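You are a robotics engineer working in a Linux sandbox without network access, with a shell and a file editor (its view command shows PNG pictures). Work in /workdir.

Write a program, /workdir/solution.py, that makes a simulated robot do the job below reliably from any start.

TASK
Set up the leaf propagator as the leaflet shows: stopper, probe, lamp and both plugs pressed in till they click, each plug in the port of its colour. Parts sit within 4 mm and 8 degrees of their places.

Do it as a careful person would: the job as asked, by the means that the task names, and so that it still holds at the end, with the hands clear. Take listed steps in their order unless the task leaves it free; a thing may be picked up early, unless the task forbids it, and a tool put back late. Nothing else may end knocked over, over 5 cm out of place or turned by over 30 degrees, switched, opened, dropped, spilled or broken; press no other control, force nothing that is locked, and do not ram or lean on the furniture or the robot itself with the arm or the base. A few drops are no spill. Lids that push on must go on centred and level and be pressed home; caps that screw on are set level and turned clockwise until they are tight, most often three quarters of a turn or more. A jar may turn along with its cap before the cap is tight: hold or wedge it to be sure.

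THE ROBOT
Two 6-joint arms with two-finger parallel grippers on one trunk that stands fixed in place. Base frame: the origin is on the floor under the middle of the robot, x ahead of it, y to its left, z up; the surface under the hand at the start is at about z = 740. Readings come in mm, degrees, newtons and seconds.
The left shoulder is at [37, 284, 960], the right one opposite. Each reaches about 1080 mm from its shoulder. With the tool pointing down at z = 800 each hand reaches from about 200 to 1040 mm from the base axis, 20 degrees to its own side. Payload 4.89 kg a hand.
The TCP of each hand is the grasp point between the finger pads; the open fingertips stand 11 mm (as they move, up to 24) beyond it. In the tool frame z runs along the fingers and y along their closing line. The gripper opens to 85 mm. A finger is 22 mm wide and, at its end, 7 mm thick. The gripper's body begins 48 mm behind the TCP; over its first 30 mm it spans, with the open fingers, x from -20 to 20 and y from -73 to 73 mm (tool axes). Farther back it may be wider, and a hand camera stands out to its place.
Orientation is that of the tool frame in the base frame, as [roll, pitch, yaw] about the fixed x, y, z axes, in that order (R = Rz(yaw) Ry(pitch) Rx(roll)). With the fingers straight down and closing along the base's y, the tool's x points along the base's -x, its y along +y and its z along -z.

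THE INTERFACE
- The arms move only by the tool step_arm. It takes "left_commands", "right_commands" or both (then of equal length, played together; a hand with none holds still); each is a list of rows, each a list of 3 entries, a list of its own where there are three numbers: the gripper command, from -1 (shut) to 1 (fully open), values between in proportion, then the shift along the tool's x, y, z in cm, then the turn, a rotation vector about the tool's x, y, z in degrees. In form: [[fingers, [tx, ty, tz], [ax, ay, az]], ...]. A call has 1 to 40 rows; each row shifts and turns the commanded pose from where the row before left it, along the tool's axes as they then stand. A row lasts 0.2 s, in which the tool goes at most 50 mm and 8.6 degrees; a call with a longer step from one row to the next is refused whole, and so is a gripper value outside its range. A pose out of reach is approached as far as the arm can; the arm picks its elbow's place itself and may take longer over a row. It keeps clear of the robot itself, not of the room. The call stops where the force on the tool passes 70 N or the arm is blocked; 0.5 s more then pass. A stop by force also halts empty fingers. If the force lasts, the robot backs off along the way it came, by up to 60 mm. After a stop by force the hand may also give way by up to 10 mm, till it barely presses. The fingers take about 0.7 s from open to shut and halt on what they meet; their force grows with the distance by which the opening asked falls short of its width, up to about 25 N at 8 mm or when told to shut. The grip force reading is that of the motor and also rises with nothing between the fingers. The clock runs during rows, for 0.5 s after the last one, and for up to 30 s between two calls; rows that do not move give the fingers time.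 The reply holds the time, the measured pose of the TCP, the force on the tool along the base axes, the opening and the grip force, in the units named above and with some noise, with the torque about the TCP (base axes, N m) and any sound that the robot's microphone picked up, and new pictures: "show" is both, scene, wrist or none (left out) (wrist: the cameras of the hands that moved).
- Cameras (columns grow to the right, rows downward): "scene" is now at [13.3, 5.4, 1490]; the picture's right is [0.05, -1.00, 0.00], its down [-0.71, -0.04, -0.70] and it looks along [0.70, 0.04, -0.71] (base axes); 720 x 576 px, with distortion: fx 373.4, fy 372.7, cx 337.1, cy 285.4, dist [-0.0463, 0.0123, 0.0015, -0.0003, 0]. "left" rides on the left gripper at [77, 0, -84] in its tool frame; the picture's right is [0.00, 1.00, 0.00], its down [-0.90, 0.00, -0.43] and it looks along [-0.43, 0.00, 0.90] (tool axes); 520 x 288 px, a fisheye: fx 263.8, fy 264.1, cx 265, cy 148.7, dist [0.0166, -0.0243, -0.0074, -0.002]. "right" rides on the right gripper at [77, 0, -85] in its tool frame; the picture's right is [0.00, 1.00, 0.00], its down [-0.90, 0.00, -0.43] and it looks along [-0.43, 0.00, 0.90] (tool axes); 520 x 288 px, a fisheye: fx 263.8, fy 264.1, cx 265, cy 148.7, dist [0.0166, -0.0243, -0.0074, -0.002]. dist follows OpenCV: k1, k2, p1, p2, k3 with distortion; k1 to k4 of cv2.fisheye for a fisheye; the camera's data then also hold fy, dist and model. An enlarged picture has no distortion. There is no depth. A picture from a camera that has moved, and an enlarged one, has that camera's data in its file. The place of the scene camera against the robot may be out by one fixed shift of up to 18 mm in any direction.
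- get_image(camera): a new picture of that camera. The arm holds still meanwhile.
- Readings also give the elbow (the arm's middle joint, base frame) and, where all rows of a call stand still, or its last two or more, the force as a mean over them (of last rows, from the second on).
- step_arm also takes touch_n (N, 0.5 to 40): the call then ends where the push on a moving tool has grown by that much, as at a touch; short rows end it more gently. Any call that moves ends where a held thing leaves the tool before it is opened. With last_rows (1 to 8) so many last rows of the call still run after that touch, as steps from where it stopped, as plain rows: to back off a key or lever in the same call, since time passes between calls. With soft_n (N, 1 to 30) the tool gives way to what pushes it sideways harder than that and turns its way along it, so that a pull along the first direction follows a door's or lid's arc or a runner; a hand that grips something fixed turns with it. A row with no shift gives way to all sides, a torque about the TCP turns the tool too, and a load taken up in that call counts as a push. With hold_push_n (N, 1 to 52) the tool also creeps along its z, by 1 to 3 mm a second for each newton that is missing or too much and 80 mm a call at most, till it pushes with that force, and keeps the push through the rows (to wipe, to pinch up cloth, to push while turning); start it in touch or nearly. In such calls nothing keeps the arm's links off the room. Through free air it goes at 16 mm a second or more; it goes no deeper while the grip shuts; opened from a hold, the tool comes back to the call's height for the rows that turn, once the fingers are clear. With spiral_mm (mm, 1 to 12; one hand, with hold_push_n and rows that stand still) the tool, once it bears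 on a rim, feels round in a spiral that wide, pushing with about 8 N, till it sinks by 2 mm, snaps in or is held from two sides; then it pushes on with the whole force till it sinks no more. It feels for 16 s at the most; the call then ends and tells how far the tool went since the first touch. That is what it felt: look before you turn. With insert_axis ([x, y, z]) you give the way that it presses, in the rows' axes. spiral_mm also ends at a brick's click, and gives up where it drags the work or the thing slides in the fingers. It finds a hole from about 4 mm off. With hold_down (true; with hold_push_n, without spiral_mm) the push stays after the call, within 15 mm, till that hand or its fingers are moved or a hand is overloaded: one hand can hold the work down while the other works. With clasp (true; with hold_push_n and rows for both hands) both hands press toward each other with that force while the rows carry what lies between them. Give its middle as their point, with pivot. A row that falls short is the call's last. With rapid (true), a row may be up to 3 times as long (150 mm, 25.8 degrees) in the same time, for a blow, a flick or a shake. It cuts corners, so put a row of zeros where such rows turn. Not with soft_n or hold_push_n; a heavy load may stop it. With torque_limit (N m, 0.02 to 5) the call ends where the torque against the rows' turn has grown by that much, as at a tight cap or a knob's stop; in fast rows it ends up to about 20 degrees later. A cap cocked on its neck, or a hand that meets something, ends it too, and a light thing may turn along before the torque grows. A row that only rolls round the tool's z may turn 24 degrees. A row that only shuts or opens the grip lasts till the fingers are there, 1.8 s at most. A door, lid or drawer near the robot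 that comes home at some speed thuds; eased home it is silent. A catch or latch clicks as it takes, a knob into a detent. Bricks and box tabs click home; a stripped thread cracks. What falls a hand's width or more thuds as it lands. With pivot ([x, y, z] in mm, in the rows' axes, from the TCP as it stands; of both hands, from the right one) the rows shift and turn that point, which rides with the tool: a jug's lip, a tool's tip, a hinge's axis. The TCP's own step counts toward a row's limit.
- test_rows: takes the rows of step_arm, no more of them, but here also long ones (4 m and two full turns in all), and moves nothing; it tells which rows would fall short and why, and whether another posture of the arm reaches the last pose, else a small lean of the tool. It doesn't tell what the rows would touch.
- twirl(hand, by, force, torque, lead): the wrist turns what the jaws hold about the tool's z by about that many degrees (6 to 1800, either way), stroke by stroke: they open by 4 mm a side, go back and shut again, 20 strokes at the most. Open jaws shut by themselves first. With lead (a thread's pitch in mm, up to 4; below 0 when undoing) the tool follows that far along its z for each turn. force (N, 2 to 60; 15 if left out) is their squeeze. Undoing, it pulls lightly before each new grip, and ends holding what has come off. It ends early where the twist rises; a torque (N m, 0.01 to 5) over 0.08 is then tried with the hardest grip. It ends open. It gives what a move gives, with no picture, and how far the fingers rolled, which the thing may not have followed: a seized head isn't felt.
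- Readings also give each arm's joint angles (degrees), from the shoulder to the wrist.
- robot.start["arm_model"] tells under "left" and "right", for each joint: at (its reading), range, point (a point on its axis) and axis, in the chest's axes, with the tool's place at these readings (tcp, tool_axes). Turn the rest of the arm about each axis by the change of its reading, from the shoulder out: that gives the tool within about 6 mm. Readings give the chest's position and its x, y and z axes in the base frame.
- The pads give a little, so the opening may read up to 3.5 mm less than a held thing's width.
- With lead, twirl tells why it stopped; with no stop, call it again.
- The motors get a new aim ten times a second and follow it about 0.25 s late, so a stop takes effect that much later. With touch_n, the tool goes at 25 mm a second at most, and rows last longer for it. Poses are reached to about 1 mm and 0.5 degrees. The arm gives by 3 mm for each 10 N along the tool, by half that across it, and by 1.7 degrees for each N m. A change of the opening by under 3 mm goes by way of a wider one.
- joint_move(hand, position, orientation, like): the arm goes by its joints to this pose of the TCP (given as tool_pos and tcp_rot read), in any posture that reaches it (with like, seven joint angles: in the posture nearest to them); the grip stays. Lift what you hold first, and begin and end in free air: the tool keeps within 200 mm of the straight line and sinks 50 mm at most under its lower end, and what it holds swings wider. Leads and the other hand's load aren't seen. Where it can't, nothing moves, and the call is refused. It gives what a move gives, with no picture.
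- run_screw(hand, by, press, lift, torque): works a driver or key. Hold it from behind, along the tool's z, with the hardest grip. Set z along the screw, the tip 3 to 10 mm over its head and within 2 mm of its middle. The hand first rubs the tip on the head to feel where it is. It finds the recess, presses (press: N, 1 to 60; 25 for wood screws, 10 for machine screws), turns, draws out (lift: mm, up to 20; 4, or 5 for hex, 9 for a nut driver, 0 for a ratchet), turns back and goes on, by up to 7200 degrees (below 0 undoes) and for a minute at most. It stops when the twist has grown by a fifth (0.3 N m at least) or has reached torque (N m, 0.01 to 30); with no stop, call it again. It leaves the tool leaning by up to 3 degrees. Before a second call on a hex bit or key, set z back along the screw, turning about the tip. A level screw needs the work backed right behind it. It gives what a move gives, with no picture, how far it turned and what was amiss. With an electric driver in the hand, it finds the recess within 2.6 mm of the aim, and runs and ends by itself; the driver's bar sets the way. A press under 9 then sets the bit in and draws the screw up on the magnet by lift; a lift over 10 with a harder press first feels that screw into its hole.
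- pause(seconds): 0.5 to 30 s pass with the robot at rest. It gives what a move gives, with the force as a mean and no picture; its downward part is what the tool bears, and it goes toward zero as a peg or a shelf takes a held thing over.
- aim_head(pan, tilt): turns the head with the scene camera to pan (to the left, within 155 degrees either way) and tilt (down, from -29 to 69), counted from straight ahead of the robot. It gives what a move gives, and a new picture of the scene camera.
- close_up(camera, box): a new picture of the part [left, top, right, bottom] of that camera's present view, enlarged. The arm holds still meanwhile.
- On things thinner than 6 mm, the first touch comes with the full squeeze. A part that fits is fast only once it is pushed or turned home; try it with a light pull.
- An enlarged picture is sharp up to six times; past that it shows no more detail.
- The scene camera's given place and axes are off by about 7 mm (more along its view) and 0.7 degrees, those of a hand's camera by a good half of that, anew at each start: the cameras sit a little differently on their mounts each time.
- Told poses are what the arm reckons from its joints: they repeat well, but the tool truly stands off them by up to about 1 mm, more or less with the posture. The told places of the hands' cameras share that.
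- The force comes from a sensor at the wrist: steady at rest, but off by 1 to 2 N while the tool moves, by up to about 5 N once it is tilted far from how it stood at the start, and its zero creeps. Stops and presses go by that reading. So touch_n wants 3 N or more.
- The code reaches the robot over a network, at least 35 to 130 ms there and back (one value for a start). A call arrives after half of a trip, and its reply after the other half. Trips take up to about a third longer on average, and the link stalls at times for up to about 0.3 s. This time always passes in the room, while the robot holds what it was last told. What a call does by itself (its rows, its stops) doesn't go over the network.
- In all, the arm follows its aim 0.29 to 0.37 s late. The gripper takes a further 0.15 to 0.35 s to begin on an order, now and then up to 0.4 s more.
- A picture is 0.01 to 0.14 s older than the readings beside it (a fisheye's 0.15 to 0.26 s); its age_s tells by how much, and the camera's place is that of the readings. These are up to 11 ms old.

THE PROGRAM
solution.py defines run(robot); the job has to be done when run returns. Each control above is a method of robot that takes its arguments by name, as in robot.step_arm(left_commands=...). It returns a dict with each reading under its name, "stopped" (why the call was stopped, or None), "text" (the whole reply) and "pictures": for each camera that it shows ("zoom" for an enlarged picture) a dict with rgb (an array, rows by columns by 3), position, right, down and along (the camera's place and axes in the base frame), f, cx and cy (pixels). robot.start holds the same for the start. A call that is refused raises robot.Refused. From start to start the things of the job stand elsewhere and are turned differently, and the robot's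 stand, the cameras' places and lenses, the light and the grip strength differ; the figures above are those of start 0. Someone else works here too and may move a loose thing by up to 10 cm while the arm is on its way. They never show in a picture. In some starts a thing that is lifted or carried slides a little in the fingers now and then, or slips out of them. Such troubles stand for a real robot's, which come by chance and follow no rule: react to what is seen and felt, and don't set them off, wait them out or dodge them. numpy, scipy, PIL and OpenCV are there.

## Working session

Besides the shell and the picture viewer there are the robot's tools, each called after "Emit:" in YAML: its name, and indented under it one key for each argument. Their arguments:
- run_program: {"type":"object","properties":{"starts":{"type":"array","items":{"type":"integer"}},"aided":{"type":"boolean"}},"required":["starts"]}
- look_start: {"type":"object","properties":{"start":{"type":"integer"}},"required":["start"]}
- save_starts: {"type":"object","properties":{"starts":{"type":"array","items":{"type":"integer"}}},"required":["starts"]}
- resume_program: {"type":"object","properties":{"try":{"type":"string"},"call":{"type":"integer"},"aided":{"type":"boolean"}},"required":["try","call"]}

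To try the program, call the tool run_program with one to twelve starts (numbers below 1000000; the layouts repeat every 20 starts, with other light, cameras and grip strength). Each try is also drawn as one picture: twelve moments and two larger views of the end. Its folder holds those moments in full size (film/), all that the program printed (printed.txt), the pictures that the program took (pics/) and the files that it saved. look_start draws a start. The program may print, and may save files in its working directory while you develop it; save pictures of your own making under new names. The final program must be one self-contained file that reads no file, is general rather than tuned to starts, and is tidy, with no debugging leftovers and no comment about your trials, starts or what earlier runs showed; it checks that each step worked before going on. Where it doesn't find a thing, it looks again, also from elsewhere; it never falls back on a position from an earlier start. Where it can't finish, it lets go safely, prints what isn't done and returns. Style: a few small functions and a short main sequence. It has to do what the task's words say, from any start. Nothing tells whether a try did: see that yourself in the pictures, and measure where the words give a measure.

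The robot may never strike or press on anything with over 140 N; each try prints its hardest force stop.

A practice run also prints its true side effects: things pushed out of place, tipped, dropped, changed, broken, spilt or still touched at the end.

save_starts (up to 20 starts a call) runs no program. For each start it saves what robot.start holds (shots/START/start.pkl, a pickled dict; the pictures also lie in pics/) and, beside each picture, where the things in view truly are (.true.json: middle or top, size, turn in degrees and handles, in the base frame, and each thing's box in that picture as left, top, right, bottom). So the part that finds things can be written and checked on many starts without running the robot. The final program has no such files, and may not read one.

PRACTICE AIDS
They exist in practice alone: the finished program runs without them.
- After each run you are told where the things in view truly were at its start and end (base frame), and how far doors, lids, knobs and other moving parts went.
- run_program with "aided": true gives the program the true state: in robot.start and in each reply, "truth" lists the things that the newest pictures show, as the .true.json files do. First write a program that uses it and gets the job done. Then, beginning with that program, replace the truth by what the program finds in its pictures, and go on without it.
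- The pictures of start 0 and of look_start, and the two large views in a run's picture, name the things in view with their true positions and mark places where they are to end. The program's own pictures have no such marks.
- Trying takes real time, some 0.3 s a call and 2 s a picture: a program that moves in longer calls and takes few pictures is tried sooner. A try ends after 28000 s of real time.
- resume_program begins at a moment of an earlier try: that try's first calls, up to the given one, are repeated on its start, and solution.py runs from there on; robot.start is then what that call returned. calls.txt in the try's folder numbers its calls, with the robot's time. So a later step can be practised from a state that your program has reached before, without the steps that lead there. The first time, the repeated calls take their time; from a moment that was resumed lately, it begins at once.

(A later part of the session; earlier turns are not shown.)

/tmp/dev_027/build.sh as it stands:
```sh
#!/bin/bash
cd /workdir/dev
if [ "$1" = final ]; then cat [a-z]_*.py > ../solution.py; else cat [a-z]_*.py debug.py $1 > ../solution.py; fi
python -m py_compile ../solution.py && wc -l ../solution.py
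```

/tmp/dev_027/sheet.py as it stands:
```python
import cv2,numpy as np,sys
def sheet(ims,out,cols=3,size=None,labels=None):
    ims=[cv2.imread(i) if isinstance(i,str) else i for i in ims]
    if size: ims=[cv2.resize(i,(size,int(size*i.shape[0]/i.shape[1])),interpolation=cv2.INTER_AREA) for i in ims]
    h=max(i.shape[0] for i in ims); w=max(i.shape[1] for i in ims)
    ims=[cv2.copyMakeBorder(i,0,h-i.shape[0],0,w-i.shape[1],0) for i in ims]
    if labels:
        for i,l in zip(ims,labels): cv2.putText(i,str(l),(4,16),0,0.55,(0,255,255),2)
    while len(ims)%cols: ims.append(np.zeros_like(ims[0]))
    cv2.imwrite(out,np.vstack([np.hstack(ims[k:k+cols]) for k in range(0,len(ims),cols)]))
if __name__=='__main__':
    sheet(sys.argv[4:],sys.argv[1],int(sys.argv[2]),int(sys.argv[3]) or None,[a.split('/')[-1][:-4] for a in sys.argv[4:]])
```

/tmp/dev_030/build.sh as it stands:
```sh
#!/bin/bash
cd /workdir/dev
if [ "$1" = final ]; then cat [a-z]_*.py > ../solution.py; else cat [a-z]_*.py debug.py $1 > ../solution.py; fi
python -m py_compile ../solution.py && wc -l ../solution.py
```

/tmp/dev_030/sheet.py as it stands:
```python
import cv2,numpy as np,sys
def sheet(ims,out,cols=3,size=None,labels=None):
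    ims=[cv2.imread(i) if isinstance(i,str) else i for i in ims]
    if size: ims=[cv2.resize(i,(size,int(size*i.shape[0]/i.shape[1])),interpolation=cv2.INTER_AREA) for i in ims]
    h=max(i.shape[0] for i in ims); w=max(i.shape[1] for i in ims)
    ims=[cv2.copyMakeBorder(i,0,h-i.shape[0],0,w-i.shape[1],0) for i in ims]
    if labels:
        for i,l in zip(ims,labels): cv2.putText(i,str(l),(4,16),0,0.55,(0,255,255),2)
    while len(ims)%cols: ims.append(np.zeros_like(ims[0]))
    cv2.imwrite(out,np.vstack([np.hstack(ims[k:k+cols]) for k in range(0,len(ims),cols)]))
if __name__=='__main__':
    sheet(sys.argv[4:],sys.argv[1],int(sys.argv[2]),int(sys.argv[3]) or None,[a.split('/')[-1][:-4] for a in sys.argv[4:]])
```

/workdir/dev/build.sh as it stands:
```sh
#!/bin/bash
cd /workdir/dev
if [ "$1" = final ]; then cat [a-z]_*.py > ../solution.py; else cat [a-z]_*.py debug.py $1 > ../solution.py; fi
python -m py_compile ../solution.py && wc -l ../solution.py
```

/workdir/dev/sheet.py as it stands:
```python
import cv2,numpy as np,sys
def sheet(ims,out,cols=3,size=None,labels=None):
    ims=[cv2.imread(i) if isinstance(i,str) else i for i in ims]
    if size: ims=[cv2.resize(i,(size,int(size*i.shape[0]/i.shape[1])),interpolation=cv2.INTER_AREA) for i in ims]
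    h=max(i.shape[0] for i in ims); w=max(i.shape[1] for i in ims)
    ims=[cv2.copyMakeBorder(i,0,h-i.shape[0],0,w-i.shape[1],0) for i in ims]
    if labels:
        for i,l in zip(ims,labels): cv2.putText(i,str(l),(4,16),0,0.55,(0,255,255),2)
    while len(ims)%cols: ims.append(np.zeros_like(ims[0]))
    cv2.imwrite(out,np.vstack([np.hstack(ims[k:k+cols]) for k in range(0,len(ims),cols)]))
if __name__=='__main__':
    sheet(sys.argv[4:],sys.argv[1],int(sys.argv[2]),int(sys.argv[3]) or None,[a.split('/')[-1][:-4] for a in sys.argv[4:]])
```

```bash
cd /workdir/dev; ./build.sh final; grep -n "#" ../solution.py | grep -v "# ----" | cut -c1-170; grep -nE "open\(|pickle|truth|imwrite" ../solution.py; python -m pyflakes ../solution.py 2>&1 | head; cp ../solution.py /tmp/final_033.py
```

```text
1441 ../solution.py
366:    sigma, x = np.r_[sigma, 0.3], np.zeros(len(sigma) + 1)  # the last unknown is how much all outlines swell
594:SPAN = 395.0  # how far apart the ends of a lead can be without one pulling at the other
619:    marks: list = ()                # its pattern of colours, as seen from above
620:    level: float = 0.0              # the height of that pattern over the bench
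621:    period: tuple = (0, 360)        # the turns under which it looks different
622:    shapes: tuple = ()              # its outlines, each with the colour inside it
623:    paint: tuple = ()               # its coloured solids
624:    rests: tuple = (UPRIGHT,)       # the attitudes in which it may lie
625:    tips: list = ()                 # where the fingertips may take it
626:    depth: float = 0.0              # how far it sinks into its place
628:    tied: object = None             # the part at the other end of its lead
630:    views: tuple = ()               # the close views that have shown it in this pose
632:    missed: tuple = ()              # the plans by which it could not be taken
633:    tangled: bool = False           # its lead lies where the fingers would take it
634:    tries: int = 0                  # how often it has been offered to its catch
635:    fast: bool = False              # seen in its place or, if it is to click, heard to
1184:    askew = isinstance(part, Peg) and part.lying  # a peg that is taken by its end may swing between the pads
1347:        elif part.tied:  # high up, the lead hangs free and can't wind round the fingers
1434:            if bench.link.latched < len(catches):  # one of them was heard to spring open again
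python3.13: No module named pyflakes
```

Emit:
run_program:
  starts: [196,185,186,188,189]

```text
start 196: the program ran to its end; ended at 754 s after 335 calls; force stops 0; side effects: none; picture: runs/033_start196/film.png
truly, at the start (base frame, mm): cell grid middle [945.0, -52.0, 750.0], turned -102.0 degrees; leaf cutting cell middle [634.0, 428.0, 765.0], turned 71.0 degrees; leaf cutting cell middle [575.0, 296.0, 765.0], turned -21.0 degrees; leaf cutting cell middle [939.0, 76.0, 765.0], turned -101.0 degrees; leaf cutting cell middle [714.0, 451.0, 765.0], turned -162.0 degrees; clear dome middle [749.0, 260.0, 780.0], turned -81.0 degrees; vent stopper middle [831.0, -498.0, 774.0], turned -95.0 degrees; blue probe middle [866.0, -175.0, 748.0], turned 50.0 degrees; grow lamp middle [779.0, -262.0, 835.0], turned -95.0 degrees; yellow plug middle [812.0, -335.0, 779.0], turned -95.0 degrees; blue plug middle [801.0, -455.0, 779.0], turned -95.0 degrees; lamp lead middle [725.0, -300.0, 755.0]; probe lead middle [759.0, -315.0, 752.0]; parts block middle [820.0, -379.0, 756.0], turned -95.0 degrees
truly, at the end (base frame, mm): cell grid middle [734.0, 20.0, 762.0], turned -90.0 degrees; leaf cutting cell middle [704.0, 50.0, 777.0], turned -90.0 degrees; leaf cutting cell middle [766.0, 51.0, 777.0], turned 0.0 degrees; leaf cutting cell middle [765.0, -10.0, 777.0], turned 0.0 degrees; leaf cutting cell middle [704.0, -11.0, 777.0], turned 180.0 degrees; clear dome middle [734.0, 20.0, 802.0], turned -90.0 degrees; vent stopper middle [734.0, 60.0, 835.0], turned -94.0 degrees; blue probe middle [734.0, -20.0, 835.0], turned 96.0 degrees; grow lamp middle [767.0, 20.0, 835.0], turned -90.0 degrees; yellow plug middle [781.0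, -93.0, 778.0], turned -120.0 degrees; blue plug middle [705.0, -93.0, 777.0], turned -59.0 degrees
Trying again: the left hand fell short: stopped in row 18 (left hand): the held thing left the tool; the commanded pose is now the measured one
Not done: nothing

start 185: the program ran to its end; ended at 708 s after 325 calls; force stops 0; side effects: none; picture: runs/033_start185/film.png
truly, at the start (base frame, mm): cell grid middle [862.0, 73.0, 750.0], turned -32.0 degrees; leaf cutting cell middle [594.0, 407.0, 765.0], turned -5.0 degrees; leaf cutting cell middle [486.0, 467.0, 765.0], turned 125.0 degrees; leaf cutting cell middle [477.0, 233.0, 765.0], turned 112.0 degrees; leaf cutting cell middle [699.0, 161.0, 765.0], turned 132.0 degrees; clear dome middle [898.0, 342.0, 780.0], turned 48.0 degrees; vent stopper middle [725.0, -474.0, 774.0], turned -104.0 degrees; blue probe middle [840.0, -79.0, 749.0], turned -133.0 degrees; grow lamp middle [711.0, -233.0, 835.0], turned -104.0 degrees; yellow plug middle [731.0, -310.0, 779.0], turned -104.0 degrees; blue plug middle [702.0, -426.0, 779.0], turned -104.0 degrees; lamp lead middle [651.0, -262.0, 755.0]; probe lead middle [725.0, -247.0, 749.0]; propagator base middle [649.0, -15.0, 755.0], turned -90.0 degrees; parts block middle [733.0, -354.0, 756.0], turned -104.0 degrees
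truly, at the end (base frame, mm): cell grid middle [635.0, 20.0, 762.0], turned 0.0 degrees; leaf cutting cell middle [605.0, 51.0, 777.0], turned -1.0 degrees; leaf cutting cell middle [666.0, 52.0, 777.0], turned 91.0 degrees; leaf cutting cell middle [667.0, -9.0, 777.0], turned 91.0 degrees; leaf cutting cell middle [605.0, -11.0, 777.0], turned 90.0 degrees; clear dome middle [635.0, 21.0, 802.0], turned -90.0 degrees; vent stopper middle [635.0, 61.0, 835.0], turned -106.0 degrees; blue probe middle [635.0, -19.0, 835.0], turned -156.0 degrees; grow lamp middle [667.0, 20.0, 835.0], turned -90.0 degrees; yellow plug middle [680.0, -93.0, 777.0], turned -144.0 degrees; blue plug middle [605.0, -93.0, 776.0], turned -62.0 degrees
Trying again: the left hand fell short: stopped in row 16 (left hand): the held thing left the tool; the commanded pose is now the measured one
Not done: nothing

start 186: the program ran to its end; ended at 812 s after 365 calls; force stops 0; side effects: none; picture: runs/033_start186/film.png
truly, at the start (base frame, mm): cell grid middle [768.0, 193.0, 750.0], turned 65.0 degrees; leaf cutting cell middle [546.0, 373.0, 765.0], turned 30.0 degrees; leaf cutting cell middle [484.0, 249.0, 765.0], turned 3.0 degrees; leaf cutting cell middle [476.0, 161.0, 765.0], turned 114.0 degrees; leaf cutting cell middle [579.0, 132.0, 765.0], turned 90.0 degrees; clear dome middle [693.0, 381.0, 780.0], turned 178.0 degrees; vent stopper middle [770.0, -487.0, 774.0], turned -86.0 degrees; blue probe middle [789.0, -539.0, 748.0], turned 129.0 degrees; grow lamp middle [680.0, -263.0, 835.0], turned -86.0 degrees; yellow plug middle [724.0, -330.0, 779.0], turned -86.0 degrees; blue plug middle [733.0, -450.0, 779.0], turned -86.0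 degrees; lamp lead middle [632.0, -310.0, 755.0]; propagator base middle [649.0, -65.0, 755.0], turned -90.0 degrees
truly, at the end (base frame, mm): cell grid middle [635.0, -29.0, 762.0], turned 90.0 degrees; leaf cutting cell middle [667.0, -60.0, 777.0], turned 0.0 degrees; leaf cutting cell middle [666.0, 1.0, 777.0], turned 0.0 degrees; leaf cutting cell middle [605.0, -61.0, 777.0], turned 90.0 degrees; leaf cutting cell middle [604.0, 2.0, 777.0], turned 90.0 degrees; clear dome middle [634.0, -31.0, 802.0], turned -90.0 degrees; vent stopper middle [634.0, 9.0, 835.0], turned -86.0 degrees; blue probe middle [634.0, -71.0, 835.0], turned 78.0 degrees; grow lamp middle [667.0, -30.0, 835.0], turned -90.0 degrees; yellow plug middle [680.0, -143.0, 777.0], turned -45.0 degrees; blue plug middle [605.0, -143.0, 776.0], turned -80.0 degrees; probe lead middle [580.0, -147.0, 818.0]
Trying again: the probe has its lead in the fingers' way
Trying again: the probe has its lead in the fingers' way
Not done: nothing

start 188: the program ran to its end; ended at 684 s after 313 calls; force stops 0; side effects: none; picture: runs/033_start188/film.png
truly, at the start (base frame, mm): cell grid middle [862.0, 71.0, 750.0], turned 110.0 degrees; leaf cutting cell middle [468.0, 338.0, 765.0], turned 25.0 degrees; leaf cutting cell middle [520.0, 113.0, 765.0], turned 78.0 degrees; leaf cutting cell middle [491.0, 199.0, 765.0], turned 116.0 degrees; leaf cutting cell middle [745.0, 141.0, 765.0], turned -104.0 degrees; clear dome middle [735.0, 338.0, 780.0], turned 0.0 degrees; vent stopper middle [755.0, -525.0, 774.0], turned -82.0 degrees; blue probe middle [653.0, -268.0, 748.0], turned 132.0 degrees; grow lamp middle [652.0, -307.0, 835.0], turned -82.0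 degrees; yellow plug middle [700.0, -371.0, 779.0], turned -82.0 degrees; blue plug middle [716.0, -490.0, 779.0], turned -82.0 degrees; probe lead middle [602.0, -375.0, 755.0]; lamp lead middle [607.0, -355.0, 755.0]; parts block middle [717.0, -411.0, 756.0], turned -82.0 degrees; propagator leaflet middle [923.0, -407.0, 873.0], turned -87.0 degrees; propagator base middle [649.0, -65.0, 755.0], turned -90.0 degrees
truly, at the end (base frame, mm): cell grid middle [635.0, -30.0, 762.0], turned 90.0 degrees; leaf cutting cell middle [667.0, -61.0, 777.0], turned 0.0 degrees; leaf cutting cell middle [666.0, 1.0, 777.0], turned 90.0 degrees; leaf cutting cell middle [605.0, -61.0, 777.0], turned 90.0 degrees; leaf cutting cell middle [603.0, 1.0, 777.0], turned -90.0 degrees; clear dome middle [635.0, -30.0, 802.0], turned -90.0 degrees; vent stopper middle [635.0, 10.0, 835.0], turned -101.0 degrees; blue probe middle [634.0, -70.0, 835.0], turned -164.0 degrees; grow lamp middle [666.0, -30.0, 835.0], turned -90.0 degrees; yellow plug middle [680.0, -143.0, 777.0], turned -140.0 degrees; blue plug middle [605.0, -143.0, 777.0], turned -156.0 degrees
Not done: nothing

start 189: the program ran to its end; ended at 687 s after 295 calls; force stops 0; side effects: none; picture: runs/033_start189/film.png
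truly, at the start (base frame, mm): cell grid middle [824.0, 103.0, 750.0], turned 97.0 degrees; leaf cutting cell middle [472.0, 356.0, 765.0], turned -20.0 degrees; leaf cutting cell middle [626.0, 484.0, 765.0], turned -79.0 degrees; leaf cutting cell middle [642.0, 242.0, 765.0], turned -93.0 degrees; leaf cutting cell middle [682.0, 352.0, 765.0], turned 165.0 degrees; clear dome middle [864.0, 333.0, 780.0], turned 58.0 degrees; vent stopper middle [689.0, -415.0, 774.0], turned -92.0 degrees; blue probe middle [504.0, -128.0, 749.0], turned -57.0 degrees; grow lamp middle [625.0, -183.0, 835.0], turned -92.0 degrees; yellow plug middle [662.0, -254.0, 779.0], turned -92.0 degrees; blue plug middle [657.0, -374.0, 779.0], turned -92.0 degrees; lamp lead middle [573.0, -223.0, 755.0]; probe lead middle [557.0, -298.0, 749.0]; parts block middle [672.0, -297.0, 756.0], turned -92.0 degrees
truly, at the end (base frame, mm): cell grid middle [635.0, 20.0, 762.0], turned 90.0 degrees; leaf cutting cell middle [666.0, 51.0, 777.0], turned 0.0 degrees; leaf cutting cell middle [665.0, -10.0, 777.0], turned -90.0 degrees; leaf cutting cell middle [604.0, -11.0, 777.0], turned -89.0 degrees; leaf cutting cell middle [604.0, 52.0, 777.0], turned -180.0 degrees; clear dome middle [635.0, 20.0, 802.0], turned -90.0 degrees; vent stopper middle [635.0, 60.0, 835.0], turned -86.0 degrees; blue probe middle [635.0, -20.0, 835.0], turned 13.0 degrees; grow lamp middle [667.0, 20.0, 835.0], turned -90.0 degrees; yellow plug middle [680.0, -93.0, 777.0], turned -121.0 degrees; blue plug middle [605.0, -93.0, 777.0], turned -175.0 degrees
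Not done: nothing
```

View /workdir/runs/033_start196/film.png

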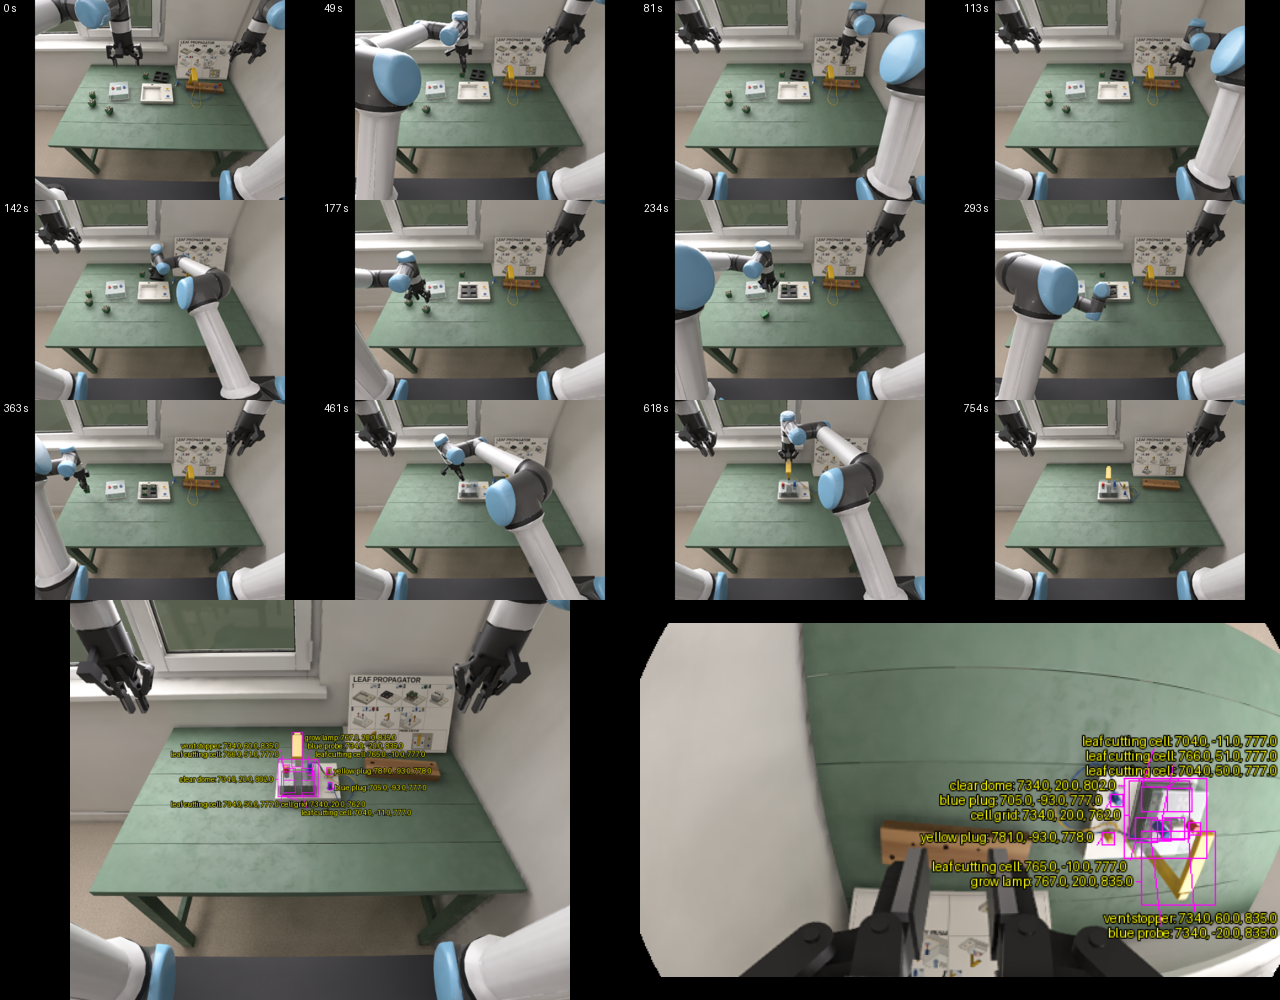

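Emit:
run_program:
  starts: [190,191,192,193,194,195]

```text
start 190: the program ran to its end; ended at 720 s after 319 calls; force stops 0; side effects: none; picture: runs/034_start190/film.png
truly, at the start (base frame, mm): cell grid middle [899.0, 109.0, 750.0], turned -92.0 degrees; leaf cutting cell middle [394.0, 259.0, 765.0], turned 43.0 degrees; leaf cutting cell middle [898.0, 234.0, 765.0], turned 132.0 degrees; leaf cutting cell middle [553.0, 206.0, 765.0], turned -174.0 degrees; leaf cutting cell middle [533.0, 387.0, 765.0], turned -56.0 degrees; clear dome middle [686.0, 284.0, 780.0], turned 93.0 degrees; vent stopper middle [674.0, -392.0, 774.0], turned -96.0 degrees; blue probe middle [680.0, -491.0, 748.0], turned 156.0 degrees; grow lamp middle [624.0, -155.0, 835.0], turned -96.0 degrees; yellow plug middle [656.0, -229.0, 779.0], turned -96.0 degrees; blue plug middle [644.0, -348.0, 779.0], turned -96.0 degrees; parts block middle [664.0, -272.0, 756.0], turned -96.0 degrees; probe lead middle [565.0, -431.0, 751.0]; lamp lead middle [570.0, -193.0, 755.0]; propagator base middle [648.0, 35.0, 755.0], turned -90.0 degrees; propagator leaflet middle [912.0, -247.0, 873.0], turned -90.0 degrees
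truly, at the end (base frame, mm): cell grid middle [635.0, 70.0, 762.0], turned -90.0 degrees; leaf cutting cell middle [666.0, 39.0, 777.0], turned 0.0 degrees; leaf cutting cell middle [604.0, 40.0, 777.0], turned 90.0 degrees; leaf cutting cell middle [665.0, 101.0, 777.0], turned -180.0 degrees; leaf cutting cell middle [603.0, 102.0, 777.0], turned -179.0 degrees; clear dome middle [634.0, 71.0, 802.0], turned -90.0 degrees; vent stopper middle [635.0, 111.0, 835.0], turned -102.0 degrees; blue probe middle [634.0, 31.0, 835.0], turned -169.0 degrees; grow lamp middle [666.0, 70.0, 835.0], turned -90.0 degrees; yellow plug middle [680.0, -43.0, 776.0], turned -141.0 degrees; blue plug middle [605.0, -43.0, 777.0], turned -163.0 degrees
Trying again: the left hand fell short: stopped in row 16 (left hand): the held thing left the tool; the commanded pose is now the measured one
Trying again: the left hand fell short: stopped in row 9 (left hand): the held thing left the tool; the commanded pose is now the measured one
Not done: nothing

start 191: the program ran to its end; ended at 822 s after 363 calls; force stops 0; side effects: none; picture: runs/034_start191/film.png
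truly, at the start (base frame, mm): cell grid middle [914.0, 208.0, 750.0], turned -98.0 degrees; leaf cutting cell middle [466.0, 182.0, 765.0], turned 72.0 degrees; leaf cutting cell middle [736.0, 249.0, 765.0], turned -50.0 degrees; leaf cutting cell middle [618.0, 354.0, 765.0], turned -45.0 degrees; leaf cutting cell middle [902.0, 58.0, 765.0], turned -139.0 degrees; clear dome middle [875.0, 442.0, 780.0], turned -154.0 degrees; vent stopper middle [779.0, -412.0, 774.0], turned -84.0 degrees; blue probe middle [665.0, -304.0, 748.0], turned 123.0 degrees; grow lamp middle [682.0, -191.0, 835.0], turned -84.0 degrees; yellow plug middle [729.0, -256.0, 779.0], turned -84.0 degrees; blue plug middle [741.0, -376.0, 779.0], turned -84.0 degrees; probe lead middle [615.0, -363.0, 753.0]; lamp lead middle [637.0, -238.0, 755.0]; propagator base middle [698.0, 35.0, 755.0], turned -90.0 degrees
truly, at the end (base frame, mm): cell grid middle [685.0, 70.0, 762.0], turned -90.0 degrees; leaf cutting cell middle [717.0, 102.0, 777.0], turned 90.0 degrees; leaf cutting cell middle [654.0, 39.0, 777.0], turned -90.0 degrees; leaf cutting cell middle [717.0, 39.0, 777.0], turned -90.0 degrees; leaf cutting cell middle [655.0, 101.0, 777.0], turned 180.0 degrees; clear dome middle [686.0, 70.0, 802.0], turned -90.0 degrees; vent stopper middle [686.0, 110.0, 835.0], turned -92.0 degrees; blue probe middle [686.0, 30.0, 835.0], turned -82.0 degrees; grow lamp middle [716.0, 70.0, 835.0], turned -90.0 degrees; yellow plug middle [730.0, -43.0, 777.0], turned -140.0 degrees; blue plug middle [655.0, -43.0, 777.0], turned -151.0 degrees
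Trying again: the left hand fell short: stopped in row 13 (left hand): the held thing left the tool; the commanded pose is now the measured one
Trying again: the cell is not where it was
Not done: nothing

start 192: the program ran to its end; ended at 2105 s after 1068 calls; force stops 0; side effects: none; picture: runs/034_start192/film.png
truly, at the start (base frame, mm): cell grid middle [988.0, 9.0, 750.0], turned 45.0 degrees; leaf cutting cell middle [712.0, 305.0, 765.0], turned 118.0 degrees; leaf cutting cell middle [849.0, 144.0, 765.0], turned 19.0 degrees; leaf cutting cell middle [646.0, 184.0, 765.0], turned 57.0 degrees; leaf cutting cell middle [690.0, 395.0, 765.0], turned -89.0 degrees; clear dome middle [870.0, 302.0, 780.0], turned -69.0 degrees; vent stopper middle [850.0, -508.0, 774.0], turned -93.0 degrees; blue probe middle [887.0, -276.0, 758.0], turned -3.0 degrees; grow lamp middle [788.0, -275.0, 835.0], turned -93.0 degrees; yellow plug middle [824.0, -347.0, 779.0], turned -93.0 degrees; blue plug middle [818.0, -466.0, 779.0], turned -93.0 degrees; lamp lead middle [735.0, -315.0, 755.0]; probe lead middle [804.0, -374.0, 768.0]; parts block middle [834.0, -390.0, 756.0], turned -93.0 degrees; propagator base middle [749.0, -115.0, 755.0], turned -90.0 degrees
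truly, at the end (base frame, mm): cell grid middle [735.0, -81.0, 762.0], turned 0.0 degrees; leaf cutting cell middle [712.0, 305.0, 765.0], turned 118.0 degrees; leaf cutting cell middle [849.0, 144.0, 765.0], turned 19.0 degrees; leaf cutting cell middle [767.0, -50.0, 777.0], turned 90.0 degrees; leaf cutting cell middle [690.0, 395.0, 765.0], turned -89.0 degrees; clear dome middle [870.0, 302.0, 780.0], turned -69.0 degrees; vent stopper middle [850.0, -508.0, 774.0], turned -93.0 degrees; blue probe middle [887.0, -276.0, 758.0], turned -3.0 degrees; grow lamp middle [788.0, -275.0, 835.0], turned -93.0 degrees; yellow plug middle [824.0, -347.0, 779.0], turned -93.0 degrees; blue plug middle [818.0, -466.0, 779.0], turned -93.0 degrees
Trying again: the cell is nowhere to be seen
Trying again: the cell is nowhere to be seen
Trying again: the cell is nowhere to be seen
Trying again: the cell is nowhere to be seen
Stopped: the cell could not be put in its place
Not done: cell, cell, cell, cell, dome, stopper, probe, lamp, blue plug, yellow plug

start 193: the program ran to its end; ended at 689 s after 285 calls; force stops 0; side effects: none; picture: runs/034_start193/film.png
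truly, at the start (base frame, mm): cell grid middle [678.0, 230.0, 750.0], turned 176.0 degrees; leaf cutting cell middle [641.0, 423.0, 765.0], turned -16.0 degrees; leaf cutting cell middle [560.0, 265.0, 765.0], turned 88.0 degrees; leaf cutting cell middle [355.0, 359.0, 765.0], turned 168.0 degrees; leaf cutting cell middle [438.0, 130.0, 765.0], turned -7.0 degrees; clear dome middle [850.0, 413.0, 780.0], turned 69.0 degrees; vent stopper middle [726.0, -382.0, 774.0], turned -94.0 degrees; blue probe middle [629.0, -372.0, 748.0], turned -97.0 degrees; grow lamp middle [670.0, -147.0, 835.0], turned -94.0 degrees; yellow plug middle [704.0, -220.0, 779.0], turned -94.0 degrees; blue plug middle [695.0, -340.0, 779.0], turned -89.0 degrees; probe lead middle [590.0, -317.0, 757.0]; propagator base middle [598.0, 35.0, 755.0], turned -90.0 degrees; parts block middle [713.0, -263.0, 756.0], turned -94.0 degrees; lamp lead middle [617.0, -186.0, 755.0]; propagator leaflet middle [883.0, -297.0, 873.0], turned -88.0 degrees
truly, at the end (base frame, mm): cell grid middle [586.0, 71.0, 762.0], turned 180.0 degrees; leaf cutting cell middle [554.0, 40.0, 777.0], turned -1.0 degrees; leaf cutting cell middle [616.0, 39.0, 777.0], turned 90.0 degrees; leaf cutting cell middle [618.0, 102.0, 777.0], turned 180.0 degrees; leaf cutting cell middle [555.0, 102.0, 777.0], turned -1.0 degrees; clear dome middle [585.0, 71.0, 802.0], turned -90.0 degrees; vent stopper middle [585.0, 111.0, 835.0], turned -103.0 degrees; blue probe middle [585.0, 31.0, 835.0], turned -29.0 degrees; grow lamp middle [616.0, 70.0, 835.0], turned -90.0 degrees; yellow plug middle [630.0, -43.0, 777.0], turned -46.0 degrees; blue plug middle [555.0, -43.0, 777.0], turned -171.0 degrees
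Not done: nothing

start 194: the program ran to its end; ended at 679 s after 299 calls; force stops 0; side effects: none; picture: runs/034_start194/film.png
truly, at the start (base frame, mm): cell grid middle [934.0, 179.0, 750.0], turned -140.0 degrees; leaf cutting cell middle [567.0, 507.0, 765.0], turned 114.0 degrees; leaf cutting cell middle [509.0, 22.0, 765.0], turned 118.0 degrees; leaf cutting cell middle [556.0, 193.0, 765.0], turned 54.0 degrees; leaf cutting cell middle [592.0, 278.0, 765.0], turned 4.0 degrees; clear dome middle [810.0, 500.0, 780.0], turned -109.0 degrees; vent stopper middle [766.0, -355.0, 774.0], turned -96.0 degrees; blue probe middle [772.0, -449.0, 748.0], turned -149.0 degrees; grow lamp middle [719.0, -119.0, 835.0], turned -96.0 degrees; yellow plug middle [750.0, -193.0, 779.0], turned -96.0 degrees; blue plug middle [737.0, -312.0, 779.0], turned -96.0 degrees; lamp lead middle [664.0, -155.0, 755.0]; propagator base middle [699.0, 35.0, 755.0], turned -90.0 degrees; probe lead middle [661.0, -408.0, 752.0]; parts block middle [757.0, -236.0, 756.0], turned -96.0 degrees
truly, at the end (base frame, mm): cell grid middle [685.0, 70.0, 762.0], turned -180.0 degrees; leaf cutting cell middle [716.0, 39.0, 777.0], turned 90.0 degrees; leaf cutting cell middle [654.0, 39.0, 777.0], turned 90.0 degrees; leaf cutting cell middle [715.0, 101.0, 777.0], turned 90.0 degrees; leaf cutting cell middle [653.0, 101.0, 777.0], turned 0.0 degrees; clear dome middle [686.0, 70.0, 802.0], turned -90.0 degrees; vent stopper middle [686.0, 110.0, 835.0], turned -104.0 degrees; blue probe middle [686.0, 30.0, 835.0], turned 165.0 degrees; grow lamp middle [717.0, 70.0, 835.0], turned -90.0 degrees; yellow plug middle [730.0, -43.0, 777.0],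 turned -135.0 degrees; blue plug middle [655.0, -43.0, 777.0], turned -178.0 degrees
Trying again: the cell is not where it was
Not done: nothing

start 195: the program ran to its end; ended at 848 s after 380 calls; force stops 0; side effects: none; picture: runs/034_start195/film.png
truly, at the start (base frame, mm): cell grid middle [732.0, 254.0, 750.0], turned 164.0 degrees; leaf cutting cell middle [471.0, 407.0, 765.0], turned -162.0 degrees; leaf cutting cell middle [454.0, 171.0, 765.0], turned -100.0 degrees; leaf cutting cell middle [742.0, 24.0, 765.0], turned 15.0 degrees; leaf cutting cell middle [811.0, 111.0, 765.0], turned 0.0 degrees; clear dome middle [617.0, 471.0, 780.0], turned 154.0 degrees; vent stopper middle [671.0, -450.0, 774.0], turned -95.0 degrees; blue probe middle [710.0, -280.0, 775.0], turned -20.0 degrees; grow lamp middle [618.0, -215.0, 835.0], turned -95.0 degrees; yellow plug middle [651.0, -288.0, 779.0], turned -95.0 degrees; blue plug middle [641.0, -407.0, 779.0], turned -95.0 degrees; propagator leaflet middle [848.0, -336.0, 873.0], turned -95.0 degrees; probe lead middle [584.0, -361.0, 763.0]; parts block middle [659.0, -331.0, 756.0], turned -95.0 degrees; lamp lead middle [564.0, -253.0, 755.0]; propagator base middle [598.0, 35.0, 755.0], turned -90.0 degrees
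truly, at the end (base frame, mm): cell grid middle [586.0, 71.0, 762.0], turned -180.0 degrees; leaf cutting cell middle [554.0, 101.0, 777.0], turned -180.0 degrees; leaf cutting cell middle [616.0, 102.0, 777.0], turned -90.0 degrees; leaf cutting cell middle [555.0, 39.0, 777.0], turned 1.0 degrees; leaf cutting cell middle [618.0, 40.0, 777.0], turned 0.0 degrees; clear dome middle [584.0, 69.0, 802.0], turned -90.0 degrees; vent stopper middle [584.0, 109.0, 835.0], turned -85.0 degrees; blue probe middle [584.0, 29.0, 835.0], turned -18.0 degrees; grow lamp middle [616.0, 70.0, 835.0], turned -90.0 degrees; yellow plug middle [630.0, -43.0, 776.0], turned -128.0 degrees; blue plug middle [555.0, -43.0, 776.0], turned -76.0 degrees; parts block middle [659.0, -331.0, 756.0], turned -95.0 degrees
Trying again: the fingers did not close on the grid
Trying again: the probe is not where it was
Not done: nothing
```

```bash
cd /workdir/runs/034_start192; export OMP_NUM_THREADS=1; ls | head; ls pics | wc -l; awk '{printf "%s:%s ", $1,$4}' calls.txt | cut -c1-2600; echo; ls pics | grep png | sed -n 1,70p | tr '\n' ' '
```

```text
calls.txt
film
film.png
pics
printed.txt
solution.py
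816
1:step_arm 2:step_arm 3:aim_head 4:close_up 5:close_up 6:close_up 7:step_arm 8:pause 9:close_up 10:step_arm 11:pause 12:close_up 13:step_arm 14:pause 15:close_up 16:step_arm 17:step_arm 18:pause 19:close_up 20:step_arm 21:pause 22:close_up 23:step_arm 24:pause 25:close_up 26:step_arm 27:pause 28:close_up 29:step_arm 30:pause 31:close_up 32:step_arm 33:pause 34:close_up 35:step_arm 36:pause 37:close_up 38:pause 39:close_up 40:step_arm 41:pause 42:close_up 43:step_arm 44:pause 45:close_up 46:step_arm 47:pause 48:close_up 49:step_arm 50:pause 51:close_up 52:pause 53:close_up 54:step_arm 55:pause 56:close_up 57:step_arm 58:step_arm 59:pause 60:close_up 61:pause 62:close_up 63:pause 64:close_up 65:step_arm 66:step_arm 67:pause 68:close_up 69:step_arm 70:step_arm 71:pause 72:close_up 73:step_arm 74:step_arm 75:pause 76:close_up 77:step_arm 78:step_arm 79:step_arm 80:pause 81:close_up 82:step_arm 83:step_arm 84:step_arm 85:step_arm 86:pause 87:close_up 88:step_arm 89:pause 90:close_up 91:step_arm 92:step_arm 93:pause 94:close_up 95:step_arm 96:step_arm 97:pause 98:close_up 99:step_arm 100:step_arm 101:step_arm 102:pause 103:close_up 104:step_arm 105:step_arm 106:step_arm 107:step_arm 108:pause 109:close_up 110:pause 111:close_up 112:pause 113:close_up 114:step_arm 115:step_arm 116:pause 117:close_up 118:pause 119:close_up 120:pause 121:close_up 122:step_arm 123:pause 124:close_up 125:step_arm 126:pause 127:close_up 128:pause 129:close_up 130:pause 131:close_up 132:step_arm 133:aim_head 134:close_up 135:close_up 136:close_up 137:step_arm 138:pause 139:close_up 140:pause 141:close_up 142:pause 143:close_up 144:step_arm 145:pause 146:close_up 147:pause 148:close_up 149:step_arm 150:pause 151:close_up 152:pause 153:close_up 154:step_arm 155:pause 156:close_up 157:step_arm 158:pause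 159:close_up 160:pause 161:close_up 162:pause 163:close_up 164:step_arm 165:pause 166:close_up 167:step_arm 168:pause 169:close_up 170:pause 171:close_up 172:pause 173:close_up 174:step_arm 175:pause 176:close_up 177:pause 178:close_up 179:step_arm 180:step_arm 181:pause 182:close_up 183:step_arm 184:step_arm 185:pause 186:close_up 187:pause 188:close_up 189:pause 190:close_up 191:step_arm 192:pause 193:close_up 194:step_arm 195:step_arm 196:pause 197:close_up 198:pause 199:close_up 200:pause 201:close_up 202:step_arm 203:pause 204:close_up 205:step_arm 206:step_arm 207:pause 208:close_up 209:step_arm 210:step_arm 211:pause 212:close_up 213:pause 214:close_up 215:pause 216:close_up 217:step_arm 218:step_arm 219:pause 220:close_up 221:pause 222:close_up 223:step_arm 224:pause 225:close_up

000_left.png 000_right.png 000_scene.png 003_scene.png 004_zoom.png 005_zoom.png 006_zoom.png 010_zoom.png 014_zoom.png 018_zoom.png 023_zoom.png 027_zoom.png 031_zoom.png 035_zoom.png 039_zoom.png 043_zoom.png 047_zoom.png 049_zoom.png 053_zoom.png 057_zoom.png 061_zoom.png 065_zoom.png 067_zoom.png 070_zoom.png 075_zoom.png 077_zoom.png 079_zoom.png 084_zoom.png 089_zoom.png 093_zoom.png 099_zoom.png 1003_zoom.png 1005_zoom.png 1007_zoom.png 1010_zoom.png 1012_zoom.png 1015_zoom.png 1019_zoom.png 1021_zoom.png 1023_zoom.png 1026_zoom.png 1029_zoom.png 1031_zoom.png 1034_zoom.png 1036_zoom.png 1039_zoom.png 1042_zoom.png 1044_zoom.png 1046_zoom.png 1049_zoom.png 1051_zoom.png 1055_zoom.png 1060_zoom.png 1062_zoom.png 1064_zoom.png 1068_zoom.png 106_zoom.png 1072_zoom.png 1074_zoom.png 1076_zoom.png 1080_zoom.png 1082_zoom.png 1085_zoom.png 1088_zoom.png 1090_zoom.png 1093_zoom.png 1095_zoom.png 1098_zoom.png 1101_zoom.png 1104_zoom.png 
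```

```bash
cd /workdir/runs/034_start192/pics; export OMP_NUM_THREADS=1; fs=$(ls | grep zoom.png | sort -n | sed -n 27,42p); echo $fs; python /workdir/dev/sheet.py /tmp/a.png 4 400 $fs; cat $(echo $fs | cut -d' ' -f10 | sed 's/png/json/') | tr -d ' \n' | cut -c1-700
```

```text
099_zoom.png 106_zoom.png 110_zoom.png 115_zoom.png 119_zoom.png 125_zoom.png 131_zoom.png 134_zoom.png 136_zoom.png 140_zoom.png 143_zoom.png 145_zoom.png 148_zoom.png 152_zoom.png 154_zoom.png 156_zoom.png
{"position":[678.5,-82.4,983.2],"right":[-0.3401,0.9404,-0.0027],"down":[0.8487,0.3081,0.4299],"along":[0.4051,0.1439,-0.9029],"f":995.0,"cx":259.1,"cy":258.8,"age_s":0.198}
```

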